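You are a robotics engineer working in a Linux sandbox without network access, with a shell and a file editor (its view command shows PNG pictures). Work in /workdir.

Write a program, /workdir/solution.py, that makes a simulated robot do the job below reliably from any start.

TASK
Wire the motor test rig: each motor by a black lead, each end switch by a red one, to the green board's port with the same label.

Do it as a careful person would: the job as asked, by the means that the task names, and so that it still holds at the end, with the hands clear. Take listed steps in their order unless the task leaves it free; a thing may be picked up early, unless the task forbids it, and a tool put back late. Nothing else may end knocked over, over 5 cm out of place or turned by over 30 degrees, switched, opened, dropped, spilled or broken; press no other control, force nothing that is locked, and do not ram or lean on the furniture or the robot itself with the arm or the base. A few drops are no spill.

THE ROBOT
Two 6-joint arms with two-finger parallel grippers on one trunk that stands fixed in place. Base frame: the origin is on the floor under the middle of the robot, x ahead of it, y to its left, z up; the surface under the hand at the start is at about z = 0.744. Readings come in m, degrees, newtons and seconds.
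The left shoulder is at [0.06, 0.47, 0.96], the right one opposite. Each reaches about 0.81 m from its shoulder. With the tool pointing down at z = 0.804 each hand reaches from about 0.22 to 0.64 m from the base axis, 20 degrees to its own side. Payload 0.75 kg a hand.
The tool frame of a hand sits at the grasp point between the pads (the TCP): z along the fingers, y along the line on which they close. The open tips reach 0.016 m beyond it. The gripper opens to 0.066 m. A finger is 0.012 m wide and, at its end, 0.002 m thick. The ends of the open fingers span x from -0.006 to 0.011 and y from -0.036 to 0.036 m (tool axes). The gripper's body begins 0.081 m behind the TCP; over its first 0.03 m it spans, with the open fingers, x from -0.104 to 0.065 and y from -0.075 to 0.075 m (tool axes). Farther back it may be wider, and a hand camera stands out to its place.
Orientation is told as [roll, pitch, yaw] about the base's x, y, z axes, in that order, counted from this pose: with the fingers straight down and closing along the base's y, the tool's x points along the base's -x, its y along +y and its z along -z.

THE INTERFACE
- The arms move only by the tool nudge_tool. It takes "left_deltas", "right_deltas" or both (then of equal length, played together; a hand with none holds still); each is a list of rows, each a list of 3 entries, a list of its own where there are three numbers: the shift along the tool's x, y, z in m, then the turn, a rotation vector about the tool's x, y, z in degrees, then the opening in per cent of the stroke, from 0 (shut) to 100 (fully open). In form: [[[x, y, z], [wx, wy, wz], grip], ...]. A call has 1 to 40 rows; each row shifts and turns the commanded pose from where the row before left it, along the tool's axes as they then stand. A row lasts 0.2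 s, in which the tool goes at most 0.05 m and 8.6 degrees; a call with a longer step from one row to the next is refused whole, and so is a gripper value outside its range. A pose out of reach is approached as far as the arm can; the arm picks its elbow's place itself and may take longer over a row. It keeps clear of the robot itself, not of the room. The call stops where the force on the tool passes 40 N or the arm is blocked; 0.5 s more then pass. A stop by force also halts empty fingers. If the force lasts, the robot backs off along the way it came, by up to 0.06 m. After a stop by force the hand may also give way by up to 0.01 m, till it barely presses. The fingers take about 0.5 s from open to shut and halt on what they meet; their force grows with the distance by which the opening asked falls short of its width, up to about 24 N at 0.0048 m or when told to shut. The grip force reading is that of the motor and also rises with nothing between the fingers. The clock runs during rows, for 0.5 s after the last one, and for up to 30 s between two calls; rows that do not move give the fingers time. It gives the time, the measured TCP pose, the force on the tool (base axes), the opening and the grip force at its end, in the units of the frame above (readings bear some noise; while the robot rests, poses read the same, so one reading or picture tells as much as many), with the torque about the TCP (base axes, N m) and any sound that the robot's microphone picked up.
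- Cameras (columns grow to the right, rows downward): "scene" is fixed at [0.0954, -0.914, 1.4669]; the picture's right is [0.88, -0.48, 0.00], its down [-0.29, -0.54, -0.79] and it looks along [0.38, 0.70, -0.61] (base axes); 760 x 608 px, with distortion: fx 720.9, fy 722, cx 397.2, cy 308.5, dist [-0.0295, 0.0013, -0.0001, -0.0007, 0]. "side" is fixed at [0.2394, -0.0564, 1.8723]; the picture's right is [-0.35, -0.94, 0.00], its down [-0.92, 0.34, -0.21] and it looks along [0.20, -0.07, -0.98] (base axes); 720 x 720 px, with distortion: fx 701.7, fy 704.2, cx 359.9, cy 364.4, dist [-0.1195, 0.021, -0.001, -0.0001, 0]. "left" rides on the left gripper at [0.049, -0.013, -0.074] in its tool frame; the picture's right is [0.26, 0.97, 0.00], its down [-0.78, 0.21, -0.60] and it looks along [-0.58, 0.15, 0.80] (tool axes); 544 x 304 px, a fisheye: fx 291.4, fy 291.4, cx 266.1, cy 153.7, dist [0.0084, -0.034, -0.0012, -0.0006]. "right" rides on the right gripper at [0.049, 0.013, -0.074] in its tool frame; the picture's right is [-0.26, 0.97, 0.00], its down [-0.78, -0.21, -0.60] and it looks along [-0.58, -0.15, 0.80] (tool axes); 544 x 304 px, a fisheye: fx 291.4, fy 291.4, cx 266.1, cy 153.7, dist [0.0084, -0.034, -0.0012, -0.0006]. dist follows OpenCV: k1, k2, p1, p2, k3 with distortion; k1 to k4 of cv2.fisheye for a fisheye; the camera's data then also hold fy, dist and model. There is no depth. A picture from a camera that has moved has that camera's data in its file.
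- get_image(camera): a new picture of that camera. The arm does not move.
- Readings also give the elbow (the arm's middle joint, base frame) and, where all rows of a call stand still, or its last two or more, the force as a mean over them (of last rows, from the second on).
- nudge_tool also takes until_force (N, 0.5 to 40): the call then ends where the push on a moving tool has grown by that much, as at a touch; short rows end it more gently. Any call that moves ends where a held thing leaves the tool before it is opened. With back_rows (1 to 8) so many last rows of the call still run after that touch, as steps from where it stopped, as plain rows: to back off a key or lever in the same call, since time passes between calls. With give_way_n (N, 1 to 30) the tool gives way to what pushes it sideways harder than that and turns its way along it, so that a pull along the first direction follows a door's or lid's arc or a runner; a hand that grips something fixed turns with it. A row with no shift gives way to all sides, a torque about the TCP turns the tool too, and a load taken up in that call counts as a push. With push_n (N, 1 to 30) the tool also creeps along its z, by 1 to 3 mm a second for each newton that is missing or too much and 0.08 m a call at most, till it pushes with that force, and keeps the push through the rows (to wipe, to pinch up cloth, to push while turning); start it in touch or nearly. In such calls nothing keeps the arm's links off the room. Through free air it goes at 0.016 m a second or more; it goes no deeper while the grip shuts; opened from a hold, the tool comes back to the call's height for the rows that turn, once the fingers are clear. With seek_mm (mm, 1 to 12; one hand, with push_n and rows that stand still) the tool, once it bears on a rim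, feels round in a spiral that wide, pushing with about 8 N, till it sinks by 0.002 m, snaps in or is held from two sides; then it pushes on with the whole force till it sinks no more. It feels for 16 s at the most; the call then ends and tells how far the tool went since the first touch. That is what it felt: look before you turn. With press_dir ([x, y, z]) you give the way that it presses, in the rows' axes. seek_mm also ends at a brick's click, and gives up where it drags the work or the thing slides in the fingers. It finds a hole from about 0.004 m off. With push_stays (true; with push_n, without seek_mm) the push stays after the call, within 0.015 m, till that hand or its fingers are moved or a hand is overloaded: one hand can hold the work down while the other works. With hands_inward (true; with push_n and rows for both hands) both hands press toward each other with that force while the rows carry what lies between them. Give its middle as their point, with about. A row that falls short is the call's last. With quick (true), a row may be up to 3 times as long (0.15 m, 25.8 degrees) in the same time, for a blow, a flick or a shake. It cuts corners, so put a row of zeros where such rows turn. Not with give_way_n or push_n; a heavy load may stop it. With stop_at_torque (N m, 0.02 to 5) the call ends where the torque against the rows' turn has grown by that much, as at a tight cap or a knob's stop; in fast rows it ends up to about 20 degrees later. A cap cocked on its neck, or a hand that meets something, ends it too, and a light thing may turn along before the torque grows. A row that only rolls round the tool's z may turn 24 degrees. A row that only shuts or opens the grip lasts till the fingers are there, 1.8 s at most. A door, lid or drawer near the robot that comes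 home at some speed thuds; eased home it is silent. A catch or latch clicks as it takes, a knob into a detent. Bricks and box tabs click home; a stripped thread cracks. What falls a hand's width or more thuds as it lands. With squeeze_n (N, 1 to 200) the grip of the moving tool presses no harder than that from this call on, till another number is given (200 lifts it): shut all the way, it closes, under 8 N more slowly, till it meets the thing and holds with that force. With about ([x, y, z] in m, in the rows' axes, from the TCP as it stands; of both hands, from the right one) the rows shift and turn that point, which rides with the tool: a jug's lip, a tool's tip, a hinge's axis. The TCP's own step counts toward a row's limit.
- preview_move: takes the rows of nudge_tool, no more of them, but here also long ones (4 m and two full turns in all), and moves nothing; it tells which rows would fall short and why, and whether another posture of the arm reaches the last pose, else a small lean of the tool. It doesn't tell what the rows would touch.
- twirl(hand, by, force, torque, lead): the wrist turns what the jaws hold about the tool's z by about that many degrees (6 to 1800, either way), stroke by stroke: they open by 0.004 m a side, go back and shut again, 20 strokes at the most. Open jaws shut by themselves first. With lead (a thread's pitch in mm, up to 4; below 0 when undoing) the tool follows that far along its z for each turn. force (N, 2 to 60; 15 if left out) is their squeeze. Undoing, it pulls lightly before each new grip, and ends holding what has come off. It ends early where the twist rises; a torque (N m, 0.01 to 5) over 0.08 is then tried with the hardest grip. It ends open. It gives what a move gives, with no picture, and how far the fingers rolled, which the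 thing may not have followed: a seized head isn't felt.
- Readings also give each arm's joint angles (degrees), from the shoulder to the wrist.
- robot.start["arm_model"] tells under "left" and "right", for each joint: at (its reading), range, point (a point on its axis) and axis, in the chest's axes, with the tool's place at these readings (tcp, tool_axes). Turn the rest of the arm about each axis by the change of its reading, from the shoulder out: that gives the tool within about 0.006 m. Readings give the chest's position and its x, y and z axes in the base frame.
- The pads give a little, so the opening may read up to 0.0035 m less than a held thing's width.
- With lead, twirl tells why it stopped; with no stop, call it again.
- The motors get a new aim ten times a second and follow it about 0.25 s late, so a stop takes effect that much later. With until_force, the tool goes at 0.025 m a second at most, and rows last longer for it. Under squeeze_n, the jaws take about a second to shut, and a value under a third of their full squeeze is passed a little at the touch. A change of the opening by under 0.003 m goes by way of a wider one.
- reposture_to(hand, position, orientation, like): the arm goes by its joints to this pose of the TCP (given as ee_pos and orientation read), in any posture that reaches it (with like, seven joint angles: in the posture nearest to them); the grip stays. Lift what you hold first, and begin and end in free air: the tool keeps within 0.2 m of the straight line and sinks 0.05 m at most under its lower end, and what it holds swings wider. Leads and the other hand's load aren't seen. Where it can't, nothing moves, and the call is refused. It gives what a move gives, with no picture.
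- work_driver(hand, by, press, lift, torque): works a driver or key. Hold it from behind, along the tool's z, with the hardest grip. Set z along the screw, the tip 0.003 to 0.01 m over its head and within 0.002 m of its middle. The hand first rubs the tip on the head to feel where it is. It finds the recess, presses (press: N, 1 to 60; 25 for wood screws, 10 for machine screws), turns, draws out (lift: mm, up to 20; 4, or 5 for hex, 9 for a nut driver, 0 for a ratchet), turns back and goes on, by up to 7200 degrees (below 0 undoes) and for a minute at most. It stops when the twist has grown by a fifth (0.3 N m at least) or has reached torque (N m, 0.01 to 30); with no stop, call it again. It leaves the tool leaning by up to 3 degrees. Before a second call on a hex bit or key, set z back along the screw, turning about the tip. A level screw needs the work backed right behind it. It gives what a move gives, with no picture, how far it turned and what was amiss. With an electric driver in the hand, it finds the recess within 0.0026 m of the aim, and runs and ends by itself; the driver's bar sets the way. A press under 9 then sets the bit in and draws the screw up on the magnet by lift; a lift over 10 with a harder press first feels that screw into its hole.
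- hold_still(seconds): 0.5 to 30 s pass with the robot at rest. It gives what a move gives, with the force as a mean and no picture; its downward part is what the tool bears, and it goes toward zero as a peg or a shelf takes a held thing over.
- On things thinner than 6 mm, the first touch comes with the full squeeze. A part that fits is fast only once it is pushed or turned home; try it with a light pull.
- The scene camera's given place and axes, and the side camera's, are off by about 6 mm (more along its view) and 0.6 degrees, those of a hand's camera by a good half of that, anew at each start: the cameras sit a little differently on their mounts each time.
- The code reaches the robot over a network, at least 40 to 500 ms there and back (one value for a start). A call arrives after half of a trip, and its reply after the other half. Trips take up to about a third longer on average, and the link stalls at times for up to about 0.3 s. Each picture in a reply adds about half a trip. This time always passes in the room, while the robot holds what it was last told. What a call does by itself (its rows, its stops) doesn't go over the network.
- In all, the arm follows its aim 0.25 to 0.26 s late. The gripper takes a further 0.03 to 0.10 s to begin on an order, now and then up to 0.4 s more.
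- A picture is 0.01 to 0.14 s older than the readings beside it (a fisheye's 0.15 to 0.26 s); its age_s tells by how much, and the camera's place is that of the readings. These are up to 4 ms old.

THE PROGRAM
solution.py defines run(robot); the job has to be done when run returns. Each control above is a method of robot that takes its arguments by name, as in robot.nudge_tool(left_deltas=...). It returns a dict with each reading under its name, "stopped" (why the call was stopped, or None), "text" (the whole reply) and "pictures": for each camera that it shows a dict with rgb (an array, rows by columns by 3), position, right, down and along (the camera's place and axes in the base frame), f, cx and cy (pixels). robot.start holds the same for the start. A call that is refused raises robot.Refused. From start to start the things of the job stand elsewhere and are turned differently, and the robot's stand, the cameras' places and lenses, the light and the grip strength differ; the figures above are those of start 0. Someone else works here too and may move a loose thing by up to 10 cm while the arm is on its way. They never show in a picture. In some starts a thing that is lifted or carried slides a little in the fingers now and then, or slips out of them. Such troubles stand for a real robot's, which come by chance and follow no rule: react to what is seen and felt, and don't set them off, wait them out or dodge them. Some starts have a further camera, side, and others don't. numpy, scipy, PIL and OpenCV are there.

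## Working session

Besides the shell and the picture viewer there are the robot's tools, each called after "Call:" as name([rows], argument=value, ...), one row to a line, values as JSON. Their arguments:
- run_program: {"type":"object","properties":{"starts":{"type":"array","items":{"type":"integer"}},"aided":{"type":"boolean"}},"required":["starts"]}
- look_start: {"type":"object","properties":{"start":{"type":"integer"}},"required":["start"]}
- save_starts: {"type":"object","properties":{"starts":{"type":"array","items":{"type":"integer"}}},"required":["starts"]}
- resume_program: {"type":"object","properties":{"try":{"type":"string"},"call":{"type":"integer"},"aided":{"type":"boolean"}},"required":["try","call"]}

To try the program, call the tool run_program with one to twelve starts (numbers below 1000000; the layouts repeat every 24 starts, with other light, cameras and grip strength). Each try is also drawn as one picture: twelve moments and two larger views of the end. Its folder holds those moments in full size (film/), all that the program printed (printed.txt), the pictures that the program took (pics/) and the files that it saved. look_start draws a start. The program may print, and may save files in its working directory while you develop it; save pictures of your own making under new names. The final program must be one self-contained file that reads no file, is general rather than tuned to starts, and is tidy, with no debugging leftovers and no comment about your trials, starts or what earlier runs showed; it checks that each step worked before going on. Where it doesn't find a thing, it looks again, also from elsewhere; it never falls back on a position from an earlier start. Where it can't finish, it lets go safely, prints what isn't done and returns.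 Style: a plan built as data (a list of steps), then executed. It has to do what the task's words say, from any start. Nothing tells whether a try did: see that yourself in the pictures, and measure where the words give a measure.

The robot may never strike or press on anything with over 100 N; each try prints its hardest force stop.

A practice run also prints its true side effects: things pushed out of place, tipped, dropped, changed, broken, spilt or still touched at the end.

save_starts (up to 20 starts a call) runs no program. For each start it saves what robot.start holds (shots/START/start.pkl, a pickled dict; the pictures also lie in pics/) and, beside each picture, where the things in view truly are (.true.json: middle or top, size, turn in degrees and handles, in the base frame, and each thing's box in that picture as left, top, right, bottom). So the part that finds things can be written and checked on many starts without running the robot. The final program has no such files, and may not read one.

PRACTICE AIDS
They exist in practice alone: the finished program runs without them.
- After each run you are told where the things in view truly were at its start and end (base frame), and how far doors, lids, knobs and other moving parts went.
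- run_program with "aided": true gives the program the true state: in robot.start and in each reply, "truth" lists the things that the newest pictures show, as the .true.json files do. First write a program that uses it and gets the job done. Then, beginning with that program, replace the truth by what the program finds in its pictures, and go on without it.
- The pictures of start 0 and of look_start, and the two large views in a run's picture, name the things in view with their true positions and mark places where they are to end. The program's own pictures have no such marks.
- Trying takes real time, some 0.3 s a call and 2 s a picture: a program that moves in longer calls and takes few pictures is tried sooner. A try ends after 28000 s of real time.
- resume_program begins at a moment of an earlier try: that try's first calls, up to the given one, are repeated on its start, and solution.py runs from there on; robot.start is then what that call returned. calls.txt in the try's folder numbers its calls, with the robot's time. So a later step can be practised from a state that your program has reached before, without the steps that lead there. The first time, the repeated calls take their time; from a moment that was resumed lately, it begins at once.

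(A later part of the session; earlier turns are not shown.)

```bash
            plug = survey.hanging_on(tether)
        else:
            plug, port, price = self.next_move(survey, port)
        self.bystanders = [other.middle for other in survey.plugs if other.tether is None and plug not in (other, other.mate)]
        try:
            if tether in self.filled and (plug is None or self.tally["tries", port] > 5 or self.way_to_take(plug, port)[2] is None):
                self.tally["tries", port], self.tally["laid out", tether], port = 0, 0, tether
                price = self.draw_out(tether)
            elif self.pick(plug, None if price else port):
                self.plug_in(port)
        except Trouble:
            self.shunned += [plug.middle] if plug else []
            raise
        finally:
            if self.hold and self.hold.arm.opening > 0.002:
                self.set_down(port, price or (lambda spot: 0))
            elif self.hold:
                self.let_go(0.036, UP)

    def fill(self, *ports):
        """Goes on till these ports have their plugs, and so have all that were filled before."""
        self.wanted += ports
        while not self.filled.issuperset(self.wanted):
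            if self.goes_left == 0:
                raise Trouble("too many goes have failed")
            self.goes_left -= 1
            try:
                self.advance(next(port for port in self.wanted if port not in self.filled))
            except Trouble as trouble:
                print("Another go is needed:", trouble)
            if any("pop" in arm.heard for arm in self.arms.values()):
                self.check_ports()

    def verify(self):
        """Looks at all ports, and fills those again that have lost their plug."""
        self.check_ports()
        while not self.filled.issuperset(self.wanted):
            self.fill()
            self.check_ports()

    def clear_hands(self):
        for arm in self.arms.values():
            self.park(arm)

    def execute(self, plan):
        for step, *arguments in plan:
            getattr(self, step)(*arguments)


PREPARATION = [("find_rig",), ("calibrate", "left"), ("calibrate", "right"), ("read_labels",)]


def wiring_plan(links):
    """The steps that wire these pairs of a part's port and the board's port.

    The red leads come first, as the black ones will stand in front of their ports; both begin at the board,
    so that neither has to pass the other. The black leads follow from the middle outwards, each from its motor."""
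    red = [link for link in links if not WIDE[link[0]]]
    black = sorted((link for link in links if WIDE[link[0]]), key=lambda link: abs(PORTS[link[0], 1]))
    ports = [board for _, board in red] + [switch for switch, _ in red[::-1]] + [port for link in black for port in link]
    return [("fill", port) for port in ports] + [("verify",), ("clear_hands",)]
E
python3 - <<'E'
from ed import *
sub('parts/p1_base.py','import functools\n','import collections\nimport contextlib\nimport functools\n')
sub('parts/p5_leads.py','self.views, self.rig, self.wall, self.plugs = views, rig, wall, []','self.views, self.rig, self.wall, self.plugs, self.close_views = views, rig, wall, [], []')
cut('dev.py','    def paired(r,S','    wrap(core,\'break_in\'','''    def surveyed(S,job,port):
        log(f"   survey s{ST['n']:03d} views {len(S.views)} plugs {len(S.plugs)} mated {sum(p.mate is not None for p in S.plugs)} wall {S.wall:.3f} minscore {min([p.score for p in S.plugs],default=0):.2f} norig {sum(v.rig is None for v in S.views)}",[(p.tether,fmt(p)) for p in S.plugs if p.tether is not None]); cv2.imwrite(f"s{ST['n']:03d}.jpg",ortho(S)[...,::-1])
        pickle.dump(dict(views=[v.n for v in S.views],plugs=[(p.pose,p.wide) for p in S.plugs]),open(f"s{ST['n']:03d}.pkl",'wb'))
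    wrap(Job,'survey',surveyed)
    def settled(r,arm,goal,*a):
        log('     err',(arm.pose(PINCH)-goal(PINCH))*1000,'goal',CAL[0].rig().inv(goal(PINCH))*1000)
    wrap(Arm,'settle',settled)
''')
sub('dev.py',"'advance choose way_to_take_ pick pivot_pose set_upright plug_in set_down read_labels check_ports draw_out press_home'","'advance choose next_move pick grip pivot plug_in set_down read_labels check_ports draw_out'",
"if name not in('choose','pivot_pose'): log(","if name not in('choose','next_move','grip'): log(",
"if name=='pick': log('   grasp',self.hold.arm.side,fmt(self.hold.grasp),'op',self.hold.arm.opening)","if name=='grip': h=self.hold; log('   grasp',h.arm.side,f'swing{swing_of(h.pose):.0f} tw{a[3]} roll{np.degrees(h.taken.R[2,1]):.0f}','op',h.arm.opening)",
"    if isinstance(x,np.ndarray): return 'arr'\n","    if isinstance(x,np.ndarray): return str(x*1000) if x.size==3 else 'arr'\n    if callable(x): return 'price'\n",
"def play(robot,plan,state=None,spare=4):","def play(robot,state=None,goes=26):",
"job.spare_goes=spare;","job.goes_left=goes;",
"        for name,*args in plan: getattr(job,name)(*args)\n","        if not state: job.execute(PREPARATION)\n        job.wanted=[]; job.execute(wiring_plan(job.links))\n",
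"'q',r[h+'_joint angles'][4:]","'q',r[h+'_joint angles'][4:]")
cut('dev.py',"    for g in STRAIGHT_GRASPS+MOVING","    for name in 'advance","")
sub('dev.py',"    if isinstance(x,Grasp): return f'G{x.args}'\n","")
cut('off.py','def survey(job','', '''def survey(job,views):
    tethers={o:-job.towards(o) for o in job.filled if job.partner[o] not in job.filled}
    S=Survey(views,job.rig,job.wall,job.filled)
    for w in (False,True): S.pair(w,{o:v for o,v in tethers.items() if WIDE[o]==w},job.bystanders)
    job.room=Room(job.rig,job.wall,job.filled,job.arches,S.plugs)
    return S
''')
E
cat > solution.py <<'E'
import sys; sys.path.insert(0,"/workdir")
import dev
def run(robot): dev.play(robot)
E
sh build.sh; cat > t7.py <<'E'
import glob,time,collections,sys
from off import *
for d in sorted(glob.glob('runs/021_*')):
    ss=sorted(glob.glob(d+'/s[0-9]*.pkl'))
    if not ss: continue
    job,views=restore(d,int(ss[0].split('/s')[-1][:-4])); job.tally=collections.Counter(); job.look_closely=lambda p:None
    job.wall=0.322; t=time.time(); S=survey(job,views); t1=time.time()
    print(d,job.rig.p[:2]*1000,len(S.plugs),f'{t1-t:.1f}s')
    print('   ',' '.join(f"{p}:"+','.join(f'{s[0]}{job.leans(s,p,held_at(62))[0][-1]}/{job.leans(s,p,held_at(62))[1]}' for s in job.pluggers(p)) for p in range(12)))
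    for port in (5,4,7,8):
        t=time.time(); r=job.next_move(S,port); print('   ',port,dev.fmt(r),dict(job.tally),f'{time.time()-t:.1f}s'); job.tally.clear()
E
python3 t7.py
```

```text
ok
runs/021_start0 [ 326.  -183.5] 12 12.7s
    0:r40/36 1:r40/36 2:r40/36 3:r40/36 4:r42/36 5:r42/36 6:l42/36,r42/36 7:l42/36,r42/36 8:r34/34 9:r22/22 10:l42/36,r42/36 11:r42/36
    5 (B[210.4 -60.    6. ]h94,3,price) {('uncrossed', 5): 1} 0.6s
    4 (B[210.4 -60.    6. ]h94,3,price) {('uncrossed', 4): 1} 0.7s
    7 (B[ 84.8 378.4   5.4]h102,7,None) {} 0.5s
    8 (B[ 216.4 -408.9    6. ]h-89,8,None) {} 0.2s
runs/021_start1 [ 371.9 -232. ] 12 8.8s
    0:r42/36 1:r42/36 2:r42/36 3:r42/36 4:r42/36 5:r42/36 6:l42/36,r42/36 7:l42/36,r42/36 8:r22/22 9:r24/22 10:l42/36,r42/36 11:r20/20
    5 (r[ 95.3 -13.4   6.4]h-108,5,None) {} 0.3s
    4 (r[267.3  41.1   5.7]h70,4,None) {} 0.2s
    7 (B[ 94.8 -75.4   5.6]h-107,2,price) {('laid out', 7): 1} 0.3s
    8 (B[ 219.6 -437.5    6.1]h-99,8,None) {} 0.2s
runs/021_start11 [319.7  20.7] 12 10.3s
    0:l38/34,r38/34 1:l38/34,r38/34 2:l38/34,r38/34 3:l38/34,r38/34 4:l42/36,r42/36 5:l42/36,r42/36 6:l42/36 7:l42/36 8:r42/36 9:r42/36 10:l40/34 11:r40/36
    5 (r[113.6 324.2   5.3]h89,10,price) {('laid out', 5): 1} 0.2s
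    4 (r[  97.  -358.7    5.6]h-95,11,price) {('laid out', 4): 1} 0.2s
    7 (B[269.3 367.5   5.7]h78,7,None) {} 0.2s
    8 (B[ 115.8 -443.8    5.5]h-102,8,None) {} 0.4s
runs/021_start14 [328.3 -83.4] 12 10.1s
    0:l40/36,r40/36 1:l40/36,r40/36 2:l40/36,r40/36 3:r40/36 4:l42/36,r42/36 5:r42/36 6:l42/36 7:l42/36 8:r42/36 9:r40/36 10:l42/36,r42/36 11:r42/36
    5 (B[ 95.9 406.9   5.6]h106,6,price) {('uncrossed', 5): 1} 0.4s
    4 (r[  88.6 -321.     5.5]h-99,11,price) {('laid out', 4): 1} 0.1s
    7 (B[191.8 380.4   5.8]h92,7,None) {} 0.1s
    8 (B[ 214.9 -429.6    6. ]h-104,8,None) {} 0.1s
runs/021_start17 [ 323.3 -230.1] 12 8.3s
    0:r38/34 1:r40/34 2:r40/34 3:r40/34 4:r42/36 5:r42/36 6:l42/36,r42/36 7:l42/36,r42/36 8:r22/22 9:r24/22 10:l40/36,r40/36 11:r20/20
    5 (B[107.   85.7   6.1]h-111,0,price) {('uncrossed', 5): 1} 0.5s
    4 (B[180.7  22.1   6. ]h104,1,price) {('uncrossed', 4): 1} 0.5s
    7 (B[107.   85.7   6.1]h-111,2,price) {('laid out', 7): 1} 0.5s
    8 (B[ 258.3 -317.9    5.6]h-80,8,None) {} 0.2s
runs/021_start22 [ 372.4 -130.6] 12 9.6s
    0:l42/36,r42/36 1:r42/36 2:r42/36 3:r42/36 4:r42/36 5:r42/36 6:l42/36 7:l42/36,r42/36 8:r42/36 9:r24/24 10:l42/36,r42/36 11:r42/36
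    5 (r[122.8 386.3   5.3]h91,10,price) {('laid out', 5): 1} 0.1s
    4 (r[  84.2 -425.5    5.7]h-95,11,price) {('laid out', 4): 1} 0.1s
    7 (B[290.1 421.    5.4]h76,7,None) {} 0.2s
    8 (B[ 160.8 -405.7    6.1]h-97,8,None) {} 0.1s
runs/021_start3 [324.5 -76. ] 12 6.1s
    0:l40/36,r40/36 1:l40/36,r40/36 2:l40/36,r40/36 3:r40/36 4:l42/36,r42/36 5:r42/36 6:l42/36 7:l42/36 8:r42/36 9:r42/36 10:l40/36,r40/36 11:r42/36
    5 (r[ 94.  414.5   5.5]h97,10,price) {('laid out', 5): 1} 0.1s
    4 (r[  94.6 -396.9    5.3]h-98,11,price) {('laid out', 4): 1} 0.3s
    7 (B[209.4 398.    5.5]h83,7,None) {} 0.3s
    8 (B[ 254.3 -327.     5.2]h-84,8,None) {} 0.1s
runs/021_start4 [326.9  16.1] 12 6.1s
    0:l40/36,r40/36 1:l40/36,r40/36 2:l40/36,r40/36 3:l40/36,r40/36 4:l42/36,r42/36 5:l42/36,r42/36 6:l42/36 7:l42/36 8:r42/36 9:r42/36 10:l42/36 11:r42/36
    5 (r[ 128.7 -104.6    5.4]h87,10,price) {('laid out', 5): 1} 0.4s
    4 (r[ 104.5 -423.3    5.1]h-94,11,price) {('laid out', 4): 1} 0.3s
    7 (B[173.5 360.2   5.2]h91,7,None) {} 0.1s
    8 (B[ 277.  -414.2    5.6]h-82,8,None) {} 0.3s
runs/021_start6 [ 323.8 -179. ] 12 7.5s
    0:r40/36 1:r40/34 2:r40/34 3:r38/34 4:r42/36 5:r42/36 6:l42/36 7:l42/36,r42/36 8:r34/34 9:r22/22 10:l42/36,r42/36 11:r40/36
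    5 (r[103.7 353.    5.3]h88,10,price) {('laid out', 5): 1} 0.1s
    4 (r[  89.9 -444.8    5.8]h-97,11,price) {('laid out', 4): 1} 0.1s
    7 (B[205.7 292.1   5.8]h102,7,None) {} 0.3s
    8 (B[ 218.  -333.3    5.4]h-96,8,None) {} 0.1s
runs/021_start7 [328.9 -79.8] 12 6.9s
    0:l40/36,r40/36 1:l40/36,r40/36 2:l40/36,r40/36 3:r40/36 4:l42/36,r42/36 5:r42/36 6:l42/36 7:l42/36 8:r42/36 9:r42/36 10:l42/36,r42/36 11:r42/36
    5 (r[127.3 413.5   5.2]h91,10,price) {('laid out', 5): 1} 0.1s
    4 (r[122.4  94.9   5.6]h-90,11,price) {('laid out', 4): 1} 0.6s
    7 (B[154.1  96.9   5.6]h-94,2,price) {('laid out', 7): 1} 0.5s
    8 (B[ 211.6 -271.9    6. ]h-99,8,None) {} 0.1s
runs/021_start8 [321.5  20.8] 12 6.7s
    0:l38/34,r38/34 1:l38/34,r38/34 2:l38/34,r38/34 3:l38/34,r38/34 4:l42/36,r42/36 5:l42/36,r42/36 6:l42/36 7:l42/36 8:r42/36 9:r42/36 10:l40/36 11:r40/36
    5 (r[ 84.5 350.1   5.5]h93,10,price) {('laid out', 5): 1} 0.1s
    4 (r[  96.1 -403.8    5.4]h-93,11,price) {('laid out', 4): 1} 0.1s
    7 (B[294.9 293.6   5.4]h35,7,None) {} 0.2s
    8 (B[ 219.9 -366.9    4.9]h-87,8,None) {} 0.1s
runs/021_start9 [ 325.6 -182.6] 12 6.7s
    0:r40/36 1:r40/36 2:r40/36 3:r40/36 4:r42/36 5:r42/36 6:l42/36,r42/36 7:l42/36,r42/36 8:r36/34 9:r22/22 10:l40/36,r40/36 11:r42/36
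    5 (r[ 51.5 441.9   5.1]h102,10,price) {('laid out', 5): 1} 0.1s
    4 (r[ 114.7 -349.3    5.6]h-84,11,price) {('laid out', 4): 1} 0.3s
    7 (B[162.8  90.2   5.3]h-95,2,price) {('laid out', 7): 1} 0.3s
    8 (B[ 150.6 -326.6    5.8]h-91,8,None) {} 0.1s
```

```bash
cd /workdir; ls; wc -l parts/*.py dev.py stats.py
```

```text
__pycache__
build.sh
core.py
dbg.py
dev.py
ed.py
exp.py
lay.py
lay2.py
layouts.pkl
lean.py
lib.py
off.py
old
parts
pics
rigs.pkl
runs
sets.py
shots
solution.py
st1.pkl
start0
stats.py
sv.py
t1.py
t10.py
t2.py
t3.py
t4.py
t5.py
t6.py
t7.py
t8.py
t9.py
v
   199 parts/p1_base.py
   166 parts/p2_models.py
   240 parts/p3_arm.py
    68 parts/p4_find.py
   258 parts/p5_leads.py
   154 parts/p6_room.py
   544 parts/p7_job.py
   136 dev.py
    21 stats.py
  1786 total
```

```bash
cd /workdir; cat parts/p7_job.py
```

```text
# ---------------------------------------------------------------- the job
STEEPEST = 33  # degrees off upright at which a plug's tip still catches in a slot
REACH = {wide: length - 0.065 for wide, length in Survey.LENGTH.items()}  # of a half-wired lead over the table
NO_LOAD = np.zeros((0, 3))


class Trouble(Exception):
    """Something didn't work as it should; the job looks again and has another go."""


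def swing_of(held):
    """The angle between the fingers and a plug with this pose in the tool's frame."""
    return math.degrees(math.atan2(held.R[0, 2], held.R[2, 2]))


def held_at(swing, depth=0.016):
    return Pose(about(1, swing), PINCH + about(1, swing) @ [0, 0, depth])


def swung(held, swing):
    return held.turned(about(1, swing - swing_of(held)), PINCH - [0, 0, 0.004])


class Hold:
    """A plug in a hand: how it was taken, and its pose in the tool's frame."""
    def __init__(self, arm, plug, twist):
        self.arm, self.plug, self.taken = arm, plug, arm.pose
        self.pose, self.heading = arm.pose.inv @ plug.pose, bearing(plug.pose.R[:, 2]) + twist

    @property
    def load(self):
        return self.pose(self.plug.shape.points)

    @property
    def tip(self):
        return self.pose([0, 0, NOSE])


class Job:
    def __init__(self, robot):
        self.robot, self.calibration = robot, Calibration(0, 0, 0)
        self.arms = {side: Arm(robot, side, self.calibration) for side in SIDES}
        self.parked = dict.fromkeys(SIDES, False)
        self.wall, self.room, self.hold = 0.3, None, None
        self.links, self.partner, self.wanted, self.filled = [], {}, [], set()
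        self.bystanders, self.shunned, self.tally, self.goes_left = [], [], collections.Counter(), 60

    @property
    def rig(self):
        return self.calibration.rig()

    @property
    def arches(self):
        return [link for link in self.links if self.filled.issuperset(link)]

    def towards(self, port):
        """Which way along the rig a port lies from its partner: 1 or -1."""
        return np.sign(PORTS[port, 1] - PORTS[self.partner[port], 1])

    # ---- moving about
    def travel(self, arm, goal, gap=None):
        for other in self.arms.values():
            if other is not arm and not self.parked[other.side]:
                self.park(other)
        self.parked[arm.side] = False
        self.move(arm, goal, gap)

    def move(self, arm, goal, gap=None):
        arm.anchor()
        load = self.hold.load if self.hold and self.hold.arm is arm else NO_LOAD
        if not arm.go(*self.room.way(arm, goal, load), gap=gap, rest=1):
            raise Trouble(arm.reply["stopped"])

    def park(self, arm):
        self.move(arm, Pose(tool(), SHOULDERS[arm.side] * [0, 1.1, 0] + [0.28, 0, 1.05]), gap=STROKE)
        self.parked[arm.side] = True

    def station(self, side, x, y, z):
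        """A pose at or behind this place of the rig's frame from which the hand's camera looks ahead and down."""
        poses = (self.rig @ Pose(tool(0, min(130 * back - 10, 0)), [x - back, y, z]) for back in np.arange(0, 0.2, 0.01))
        return next((pose for pose in poses if within_reach(side, pose)), None)

    def pictures(self, ys, x=0.0, z=0.24):
        """Pictures from above these places along the rig, each by the nearer arm."""
        views = []
        for side in sorted(SIDES, key=lambda side: self.parked[side]):
            sign, arm = np.sign(SHOULDERS[side][1]), self.arms[side]
            for y in sorted(ys, key=lambda y: sign * y):
                pose = self.station(side, x, y, z)
                if pose and sign * self.rig([0, y, 0])[1] >= 0:
                    self.travel(arm, pose, gap=STROKE)
                    views.append(arm.look())
        return views

    def look_closely(self, point):
        options = [(cost + 2 * self.parked[side], arm, pose) for side, arm in self.arms.items()
                   for cost, pose in self.room.viewpoints(arm, point, 0.12)]
        if options:
            _, arm, pose = min(options, key=lambda option: option[0])
            self.travel(arm, pose, gap=STROKE)
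            return arm.look()

    # ---- getting to know the place
    def find_rig(self):
        pictures = self.robot.start["pictures"]
        for arm in self.arms.values():
            arm.find_mount(pictures[arm.side])
        x, y, yaw, score = locate_rig([View(picture) for picture in pictures.values()])
        self.calibration.x[:3] = x, y, yaw
        self.room = Room(self.rig, self.wall)
        for arm in self.arms.values():
            self.park(arm)

    def calibrate(self, side):
        arm, sign, seen = self.arms[side], np.sign(SHOULDERS[side][1]), 0
        for yaw, lean, x, z in ((0, 0, -0.04, 0.24), (70, -15, 0, 0.18), (-70, -15, 0, 0.18), (0, 0, -0.06, 0.2), (-40, 0, -0.04, 0.26), (40, 0, -0.04, 0.16)):
            poses = (self.rig @ Pose(tool(sign * yaw, lean), [x, sign * y, z]) for y in np.arange(0.1, 0.5, 0.01))
            self.travel(arm, next(pose for pose in poses if sign * pose.p[1] > 0.05 and within_reach(side, pose)), gap=STROKE)
            seen += arm.look().rig is not None
            if seen == 3:
                return
        raise Trouble("the %s hand's camera doesn't make out the rig" % side)

    def read_labels(self):
        views = []
        for ys in ((-0.18, 0.18), (-0.27, -0.06, 0.06, 0.27)):
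            views += self.pictures(ys, x=-0.06)
            self.links = match_labels(views, self.rig)
            if self.links:
                self.partner = {a: b for link in self.links for a, b in (link, link[::-1])}
                return
        raise Trouble("the labels aren't made out")

    def survey(self, port):
        """Looks over the table, from more places where plugs are missing, above all the one for this port."""
        views, tethers = [], {other: -self.towards(other) for other in self.filled if self.partner[other] not in self.filled}
        for count, x, z in ((8, 0.0, 0.24), (7, 0.06, 0.21), (5, -0.08, 0.24)):
            views += self.pictures((np.arange(count) - (count - 1) / 2) * 0.135, x, z)
            self.wall = find_wall(views[:8], self.rig)
            survey = Survey(views, self.rig, self.wall, self.filled)
            for wide in (False, True):
                survey.pair(wide, {other: way for other, way in tethers.items() if WIDE[other] == wide}, self.bystanders)
            self.room = Room(self.rig, self.wall, self.filled, self.arches, survey.plugs)
            if self.partner[port] in tethers:
                if survey.hanging_on(self.partner[port]):
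                    break
            elif count < 8 or len(survey.plugs) + len(self.filled) >= len(PORTS):
                break
        return survey

    def lead_on_top(self, survey, plug):
        """A plug of the lead that most surely lies on this plug's lead, and how surely, from 0 to 1."""
        signs = [(0.0, None)] + [(0.4, other) for other in survey.plugs_on(plug)]
        for point, other in survey.crossings(plug):
            view = next((view for spot, view in survey.close_views if np.linalg.norm(spot - point) < 0.02), None)
            view = view or self.look_closely(point) or survey.best_views(point)[0]
            survey.close_views.append((point, view))
            lower = np.nan_to_num(break_in(view, plug.lead, point) - break_in(view, other.lead, point))
            signs.append((min(lower / 0.25, 1), other))
        return max(signs, key=lambda sign: sign[0])[::-1]

    def check_ports(self):
        """Looks which ports have a plug in them."""
        for arm in self.arms.values():
            arm.heard = ""
        signs = {port: [] for port in self.filled}
        for ys in ((-0.25, -0.13, -0.04, 0.04, 0.13, 0.25), (-0.29, -0.2, -0.09, 0, 0.09, 0.2, 0.29)):
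            for view in self.pictures(ys, x=-0.04, z=0.2):
                for port, seen in signs.items():
                    lightness = slot_lightness(view, self.rig, port)
                    seen += [] if lightness is None else [lightness]
            if all(signs.values()):
                break
        self.filled = {port for port, seen in signs.items() if not seen or np.mean(seen) > 0.55}

    # ---- the hand's poses at a port: it leans over the near side, where no lead can loop round it
    def hand_at(self, tip, lean, held):
        """The hand's pose that brings the tip of a plug which is held like this to a point in the rig's frame."""
        return self.rig @ Pose(tool(0, lean - swing_of(held)), tip) @ Pose(p=[0, 0, -NOSE]) @ held.inv

    def doorway(self, port):
        """A high and a low point on the tip's way down to a port, on the near side of any wiring there."""
        roofed = any(port not in link and self.filled.intersection(link) and spans(link, PORTS[port, 1], 0.03) for link in self.links)
        return PORTS[port] + ([(-0.04, 0, 0.1), (-0.04, 0, 0.035)] if roofed else [(-0.015, 0, 0.05), (-0.015, 0, 0.03)])

    def leans(self, side, port, held):
        """The leans, rising, at which this arm can bring such a plug's tip into the port, and the lean for pressing it home."""
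        def takes(tip, lean, held):
            pose = self.hand_at(tip, lean, held)
            return within_reach(side, pose, 125) and self.calibration.joints(side, pose)[4] > 9 and self.room.fits(pose)

        tips = np.vstack([self.doorway(port), PORTS[port] + [(-0.01, 0, 0.005), (0, 0, -0.002)]])
        leans = [lean for lean in range(10, 43, 2) if lean < max(swing_of(held) + 1, 11) and all(takes(tip, lean, held) for tip in tips)]
        leans = [lean for i, lean in enumerate(leans) if lean == leans[0] + 2 * i]
        last = max((lean for lean in leans if lean <= 36 and takes(PORTS[port] - NOSE * UP, lean, swung(held, lean))), default=None)
        return (leans, last) if last else ([], None)

    def pluggers(self, port):
        """The arms that can plug into the port."""
        leans = {side: max(self.leans(side, port, held_at(62))[0], default=0) for side in SIDES}
        return [side for side in SIDES if leans[side] >= max(min(max(leans.values()), 34), 10)]

    # ---- choosing
    def unwinding_yaw(self, plug, port):
        """The yaw from which the hand brings the plug to the port without winding the lead round the fingers."""
        chord = bearing(plug.middle - (plug.lead[-1] if plug.tether is None else self.rig(PORTS[plug.tether])))
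        return chord + wrapped(bearing(plug.pose.R[:, 2]) - chord) - 180 * self.towards(port)

    def failures(self, plug):
        return sum(np.linalg.norm(plug.middle - spot) < 0.015 for spot in self.shunned)

    def way_to_take(self, plug, port):
        """The cost, side and grasp for getting this plug on its way to the port, or without a port for moving it."""
        straight = (np.inf, None, None)
        if port is not None and not plug.shape.on_edge:
            cost, side, grasp = self.room.best_grasp(self.pluggers(port), plug, STRAIGHT_GRASPS, self.unwinding_yaw(plug, port))
            straight = (cost + 3 * self.failures(plug), side, grasp)
        if straight[0] < 5:
            return straight
        cost, side, grasp = self.room.best_grasp(SIDES, plug, MOVING_GRASPS)
        return min(straight, (cost + 6, side, grasp), key=lambda option: option[0])

    def takes_straight(self, sides, spot, heading, wide, port):
        """Whether one of these arms could take a plug that lay like this straight to the port."""
        R = lying(math.radians(heading))
        ghost = Plug(Pose(R, spot + 0.01 * R[:, 2]), SHAPES[wide, False])
        ghost.lead = [spot - 0.3 * R[:, 2]]
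        poses = ((side, self.room.grasp_pose(side, ghost, grasp)) for side in sides for grasp in PLAIN_GRASPS)
        return any(pose and abs(yaw_of(side, pose) - self.unwinding_yaw(ghost, port)) < 180 for side, pose in poses)

    def natural_port(self, plug):
        """The free port that a loose plug would best go to."""
        y, tail = self.rig.inv([plug.middle, plug.lead[-1]])[:, 1]
        ports = [port for port in self.partner if WIDE[port] == plug.wide and port not in self.filled]
        return min(ports, key=lambda port: abs(y - 1.4 * PORTS[port, 1]) + (self.towards(port) * (y - tail) < 0))

    def detour(self, leads, links):
        """How far, along the rig, these leads lie from these pairs of ports when they are shared out best."""
        ys = [self.rig.inv(lead.lead)[:, 1].mean() for lead in leads]
        ys += [np.nan] * (len(links) - len(ys))
        return min(np.nansum([abs(y - 1.6 * PORTS[list(link), 1].mean()) for y, link in zip(order, links)]) for order in itertools.permutations(ys, len(links)))

    def tail_cost(self, plug, port, tail):
        """How badly the lead's other end comes to lie once the plug is in the port: slack, or close to the plank."""
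        at, (head, tail) = PORTS[port, :2], self.rig.inv([plug.middle, tail])[:, :2]
        gap, reach = np.linalg.norm(tail - at), REACH[plug.wide]
        track = np.linspace(tail, head, 60)
        along = track[np.argmax(np.linalg.norm(track - at, axis=1) <= max(reach, np.linalg.norm(head - at) + 1e-6))]
        x = (along[0] + at[0] + (tail - at)[0] * min(reach / gap, 1)) / 2
        return max(reach - 0.01 - gap, 0) / 0.01 + max(0.135 - x, 0) / 0.01

    def choose(self, survey, port):
        """The loose plug to begin this port's lead with, and a plug of any lead that lies on that one."""
        wide, link = WIDE[port], next(link for link in self.links if port in link)
        leads = [lead for lead in survey.leads() if lead.wide == wide]
        links = [other for other in self.links if WIDE[other[0]] == wide and not self.filled.intersection(other)]
        options, best = [], (np.inf, None, None)
        for plug in (plug for plug in survey.plugs if plug.wide == wide and plug.tether is None):
            detour = self.detour([lead for lead in leads if lead not in (plug, plug.mate)], [other for other in links if other != link])
            cost = (detour + self.detour([plug], [link]) - self.detour(leads, links)) / 0.04 + 10 * (plug.mate is None) + 3 * self.failures(plug)
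            cost += 40 * (unit(plug.middle - plug.lead[-1])[1] * self.towards(port) < -0.3)
            options.append((cost + min(self.tail_cost(plug, port, plug.lead[-1]), 4), plug))
        for cost, plug in sorted(options, key=lambda option: option[0]):
            cost += self.way_to_take(plug, port)[0] if cost < best[0] else 0
            if cost < best[0]:
                top, sureness = self.lead_on_top(survey, plug)
                best = min(best, (cost + 10 * sureness, plug, top if sureness > 0.2 else None), key=lambda option: option[0])
        if best[1] is None:
            raise Trouble("no lead can be taken")
        return best[1:]

    def uncrossing(self, top, plug):
        """The end of the upper lead to move off the plug's lead, and the price of each spot for it."""
        under = finely(np.vstack([plug.middle, plug.lead] + ([plug.mate.middle] if plug.mate else [])), 0.004)

        def price(end, spot):
< truncated lines 277-283 >
...) / 0.08 for spot in spots)

        end = min(filter(None, (top, top.mate)), key=cost)
        return end, functools.partial(price, end)

    def next_move(self, survey, port):
        """The plug to take next and the port it is meant for; with a price of spots where it is only to be laid elsewhere."""
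        plug, top = self.choose(survey, port)
        if top and self.tally["uncrossed", port] < 4:
            self.tally["uncrossed", port] += 1
            end, price = self.uncrossing(top, plug)
            return end, self.natural_port(end), price
        if plug.mate and self.tail_cost(plug, port, plug.mate.middle) > 2.5 and self.tally["laid out", port] < 2:
            self.tally["laid out", port] += 1
            slack = lambda spot: max(Survey.LENGTH[plug.wide] - np.linalg.norm(spot - plug.middle), 0)
            return plug.mate, self.partner[port], lambda spot: 2 * self.tail_cost(plug, port, spot) + slack(spot) / 0.01
        return plug, port, None

    # ---- handling a plug
    def look_at_lying(self, arm, plug, within):
        fit = plug_at_rest(arm.look(), plug.shape, plug.pose, within)
        if fit.score > 0.5:
            plug.pose, plug.shape = fit.pose, fit.model
        return fit.score > 0.5

    def pick(self, plug, port):
        """Takes the plug after two closer looks; tells whether it is held fit for plugging into the port."""
        for _ in range(3):
            _, side, first = self.way_to_take(plug, port)
            if first is None:
                raise Trouble("the plug can't be reached")
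            arm = self.arms[side]
            self.travel(arm, first.pose(plug).shifted(0.06 * UP), gap=0.045)
            if not self.look_at_lying(arm, plug, 0.009) and not self.failures(plug):
                raise Trouble("the plug isn't where it was seen")
            alike = [other for other in (STRAIGHT_GRASPS if first.straight else MOVING_GRASPS) if np.linalg.norm(rotvec(other.R.T @ first.R)) < 0.35]
            grasp = self.room.best_grasp([side], plug, alike, yaw_of(side, arm.pose))[2]
            if grasp:
                break
        else:
            raise Trouble("there is no room to take the plug")
        goal = self.room.grasp_pose(side, plug, grasp)
        arm.settle(goal.shifted(0.02 * UP), tries=1)
        self.look_at_lying(arm, plug, 0.003)
        arm.grip = 100 * grasp.gap(plug) / STROKE
        self.grip(arm, plug, self.room.grasp_pose(side, plug, grasp) or goal, grasp.twist)
        return grasp.straight and not plug.shape.on_edge

    def grip(self, arm, plug, pose, twist):
        """Shuts the fingers at that pose and lifts the plug; their opening tells how it lies between them."""
        if not arm.settle(pose):
            raise Trouble(arm.reply["stopped"])
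        arm.go(gap=0, rest=4)
        self.hold = Hold(arm, plug, twist)
        if not arm.shift(0.02 * UP, 0.025 * UP, step=0.015, rest=1) or arm.opening < 0.007:
            raise Trouble("the fingers hold no plug")
        plug.shape = min((SHAPES[plug.wide, on_edge] for on_edge in (False, True)), key=lambda shape: abs(arm.opening + 0.001 - shape.width))

    def look_at_held(self, slide, swing, doubt=0.0):
        """Finds how the held plug sits in the fingers; with doubt, it must fit that much better than as it was thought to sit."""
        hold, arm, plug = self.hold, self.hold.arm, self.hold.plug
        if abs(arm.opening + 0.001 - plug.shape.width) > 0.0014:
            raise Trouble("the fingers don't hold the plug by its sides")
        view, guess = arm.look(), Pose(about(1, swing_of(hold.pose)), hold.pose.p * [1, 0, 1])
        fit = plug_in_hand(view, plug.shape, guess, slide, swing)
        if fit.score < 0.5:
            fit = max(fit, plug_in_hand(view, plug.shape, guess, 0.008, 24), key=lambda other: other.score - 0.06 * (other is not fit))
        if fit.score < 0.35 and not doubt:
            raise Trouble("the held plug isn't made out")
        if not doubt or fit.score > doubt + edge_scores(view, plug.shape, view.tool @ hold.pose, np.zeros((1, 3)))[0]:
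            hold.pose = view.tool.inv @ fit.pose
        x, _, z = hold.pose.inv(PINCH)
        if not (-0.023 < z < -0.007 and abs(x) < plug.shape.thick / 2 + 0.002):
            raise Trouble("the plug sits badly in the fingers")

    def let_go(self, gap, away):
        arm, self.hold = self.hold.arm, None
        arm.go(gap=gap, rest=3, squeeze_n=200)
        arm.shift(0.02 * away, 0.03 * away, step=0.015, rest=1)

    @contextlib.contextmanager
    def before_port(self, arm, port, held, gap=None):
        """Brings the hand down to a port's doorway, leaning it on the way, and afterwards out by the same way."""
        (high, low), (leans, _) = self.doorway(port), self.leans(arm.side, port, held)
        if not leans:
            raise Trouble("the port is out of the arm's reach")
        way = [self.hand_at(high, lean, held) for lean in leans] + [self.hand_at(low, leans[-1], held)]
        self.travel(arm, way[0], gap)
        try:
            if not arm.go(*way[1:], step=0.025, rest=1):
                raise Trouble(arm.reply["stopped"])
            yield
        finally:
            arm.anchor()
            arm.go(*way[::-1], step=0.025)

    def pivot(self, tip, lean, end_tip, end_lean, swing):
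        """Sets the plug's tip down at a point, where it catches, and swings the plug about it between the eased fingers."""
        hold, arm = self.hold, self.hold.arm
        above = np.r_[tip[:2], tip[2] + 0.0055 + max(floor_height(tip - [0.008, 0, 0]) - tip[2] - 0.002, 0)]
        arm.settle(self.hand_at(above + [-0.008, 0, 0.002], lean, hold.pose), tries=1)
        arm.settle(self.hand_at(above, lean, hold.pose), tries=1)
        arm.look()
        arm.settle(self.hand_at(above - 0.001 * UP, lean, hold.pose), within=0.001, tries=2, point=hold.tip)
        arm.settle(self.hand_at(tip, lean, hold.pose), within=0.001, tries=3, point=hold.tip, step=0.003)
        arm.go(squeeze_n=5, rest=2)
        hold.pose = swung(hold.pose, swing)
        arm.settle(self.hand_at(end_tip, end_lean, hold.pose), tries=3, step=0.002)
        arm.go(squeeze_n=200, rest=3)

    def plug_in(self, port):
        """Sets the held plug upright in the port's slot, if need be first against the socket's back, and pushes it till it snaps."""
        hold, arm, slot = self.hold, self.hold.arm, PORTS[port]
        self.look_at_held(0.0036, 8)
        with self.before_port(arm, port, hold.pose):
            self.look_at_held(0.0012, 4, doubt=0.12)
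            for _ in range(4):
                (leans, last), snaps = self.leans(arm.side, port, hold.pose), arm.heard.count("snap")
                if leans and swing_of(hold.pose) - leans[-1] < STEEPEST:
                    self.pivot(slot - 0.002 * UP, leans[-1], slot - 0.005 * UP, last, last)
                    arm.go(rest=5, push_n=14, seek_mm=4, press_dir=(-UP @ arm.aim.R).tolist())
                elif leans and floor_height(slot + [0.02, 0, 0]) < slot[2] - 0.005:
                    self.pivot(slot + [0.0145, 0, -0.007], leans[-1], slot + [0.0115, 0, -0.007], last, last + 12)
                else:
                    raise Trouble("the plug lies too flat in the fingers")
                if arm.heard.count("snap") > snaps:
                    self.filled.add(port)
                    self.room = Room(self.rig, self.wall, self.filled, self.arches)
                    return self.let_go(hold.plug.shape.width + 0.01, -arm.pose.R[:, 2])
                arm.shift(0.015 * UP + 0.003 * self.rig.R[:, 0], 0.02 * UP, step=0.01, rest=1)
                arm.anchor()
                self.look_at_held(0.0048, 16)
            raise Trouble("the plug doesn't snap into the port")

    def draw_out(self, port):
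        """Takes a plug out of its port again, to lay its lead out afresh; gives the price of each spot for it."""
        sides, shape = self.pluggers(port), SHAPES[WIDE[port], False]
        if not sides:
            raise Trouble("the port is out of reach")
        arm, lean = self.arms[sides[0]], self.leans(sides[0], port, held_at(62))[1]
        held = held_at(lean, 0.011)
        seated = lambda back: self.hand_at(PORTS[port] - NOSE * UP, lean, held) @ Pose(p=[0, 0, -back])
        with self.before_port(arm, port, held, gap=shape.width + 0.012):
            arm.settle(seated(0.025), tries=2)
            arm.look()
            self.grip(arm, Plug(seated(0) @ held, shape), seated(0), 0)
            self.filled.discard(port)
        self.hold.taken, self.hold.heading = Pose(self.rig.R @ tool(0, -28), self.hold.taken.p), 180
        far = self.rig([0.22, PORTS[port, 1] + 0.2 * self.towards(port), 0])
        return lambda spot: np.linalg.norm(spot - far) / 0.015

    def spots(self, plug):
        """Places in the rig's frame where a plug may be laid."""
        ys = self.rig.inv(plug.middle)[1] + np.arange(-0.3, 0.31, 0.025)
        return [(x, y) for x in np.arange(0.125, self.wall - 0.05, 0.02) for y in ys if abs(y) < 0.5]

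    def set_down(self, port, price):
        """Lays the held plug flat on a free and cheap spot, if possible so that it can be taken straight to the port."""
        hold, arm, plug = self.hold, self.hold.arm, self.hold.plug
        loose, sides, options = self.room.loose_points(plug), self.pluggers(port), []
        for x, y in self.spots(plug):
            spot = self.rig([x, y, THICK / 2])
            cost = np.linalg.norm(spot - plug.middle) / 0.08 + max((plug.middle - spot) @ plug.pose.R[:, 2], 0) / 0.04 + price(spot)
            for points, fine, near in zip(loose, (8, 3), (0.04, 0.028)):
                cost += fine * (np.linalg.norm(points - spot, axis=1).min(initial=1) < near)
            cost += 3 * any(np.linalg.norm(spot - other) < 0.03 for other in self.shunned)
            if plug.tether is not None:
                gap = np.linalg.norm(PORTS[plug.tether, :2] - [x, y]) - REACH[plug.wide]
                cost += max(gap - 0.025, 0) / 0.004 + max(-gap - 0.02, 0) / 0.015
            chord = bearing(spot - plug.lead[-1]) if len(plug.lead) else 70 * self.towards(port)
            options += [(cost + abs(spin) / 50 + abs(wrapped(hold.heading + spin - chord)) / 30, spot, spin) for spin in range(-140, 141, 20)]
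        best, rolls = (np.inf, hold.taken.shifted(0.01 * UP), hold.heading), (45, -45) if plug.shape.on_edge else (0,)
        for (cost, spot, spin), roll in itertools.product(sorted(options, key=lambda option: option[0]), rolls):
            if cost > best[0]:
                break
            heading = hold.heading + spin
            R = about(2, heading) @ about(0, roll) @ about(2, -hold.heading) @ hold.taken.R
            goal = Pose(R, spot - R @ PINCH)
            goal = goal.shifted((TABLE_Z + 0.0015 - goal(np.vstack([hold.load, finger_points(0.03)]))[:, 2].min()) * UP)
            if within_reach(arm.side, goal) and self.room.fits(goal) and abs(yaw_of(arm.side, goal) - yaw_of(arm.side, hold.taken) - spin) < 180:
                missed = sum(not self.takes_straight(sides, spot, heading + off, plug.wide, port) for off in (-17, 0, 17))
                cost += missed * (3 + 6 * abs(self.rig.inv(spot)[1] - PORTS[port, 1])) + 60 * max(-self.room.clearance(goal(HAND_POINTS), self.room.wiring), 0)
                best = min(best, (cost, goal, heading), key=lambda option: option[0])
        _, goal, heading = best
        high = 0.11 if plug.tether is None else 0.03
        above = goal.shifted(high * (UP - 0.4 * lying(math.radians(heading))[:, 2]))
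        try:
            arm.anchor()
            arm.shift(max(TABLE_Z + high - arm.pose(PINCH)[2], 0) * UP)
            self.travel(arm, above if self.room.fits(above) else goal.shifted(high * UP))
            arm.go(goal.shifted(0.015 * UP), step=0.02, rest=1)
            arm.settle(goal, tries=2)
        finally:
            self.let_go(0.036, UP)

    # ---- the steps of the plan
    def advance(self, port):
        """One go at filling a port: its plug is plugged in, or a plug is laid where it serves better."""
        survey, tether, price = self.survey(port), self.partner[port], None
        if tether in self.filled:
            self.tally["tries", port] += 1
            plug = survey.hanging_on(tether)
        else:
            plug, port, price = self.next_move(survey, port)
        self.bystanders = [other.middle for other in survey.plugs if other.tether is None and plug not in (other, other.mate)]
        try:
            if tether in self.filled and (plug is None or self.tally["tries", port] > 5 or self.way_to_take(plug, port)[2] is None):
                self.tally["tries", port], self.tally["laid out", tether], port = 0, 0, tether
                price = self.draw_out(tether)
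            elif self.pick(plug, None if price else port):
                self.plug_in(port)
        except Trouble:
            self.shunned += [plug.middle] if plug else []
            raise
        finally:
            if self.hold and self.hold.arm.opening > 0.002:
                self.set_down(port, price or (lambda spot: 0))
            elif self.hold:
                self.let_go(0.036, UP)

    def fill(self, *ports):
        """Goes on till these ports have their plugs, and so have all that were filled before."""
        self.wanted += ports
        while not self.filled.issuperset(self.wanted):
            if self.goes_left == 0:
                raise Trouble("too many goes have failed")
            self.goes_left -= 1
            try:
                self.advance(next(port for port in self.wanted if port not in self.filled))
            except Trouble as trouble:
                print("Another go is needed:", trouble)
            if any("pop" in arm.heard for arm in self.arms.values()):
                self.check_ports()

    def verify(self):
        """Looks at all ports, and fills those again that have lost their plug."""
        self.check_ports()
        while not self.filled.issuperset(self.wanted):
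            self.fill()
            self.check_ports()

    def clear_hands(self):
        for arm in self.arms.values():
            self.park(arm)

    def execute(self, plan):
        for step, *arguments in plan:
            getattr(self, step)(*arguments)


PREPARATION = [("find_rig",), ("calibrate", "left"), ("calibrate", "right"), ("read_labels",)]


def wiring_plan(links):
    """The steps that wire these pairs of a part's port and the board's port.

    The red leads come first, as the black ones will stand in front of their ports; both begin at the board,
    so that neither has to pass the other. The black leads follow from the middle outwards, each from its motor."""
    red = [link for link in links if not WIDE[link[0]]]
    black = sorted((link for link in links if WIDE[link[0]]), key=lambda link: abs(PORTS[link[0], 1]))
    ports = [board for _, board in red] + [switch for switch, _ in red[::-1]] + [port for link in black for port in link]
    return [("fill", port) for port in ports] + [("verify",), ("clear_hands",)]
```

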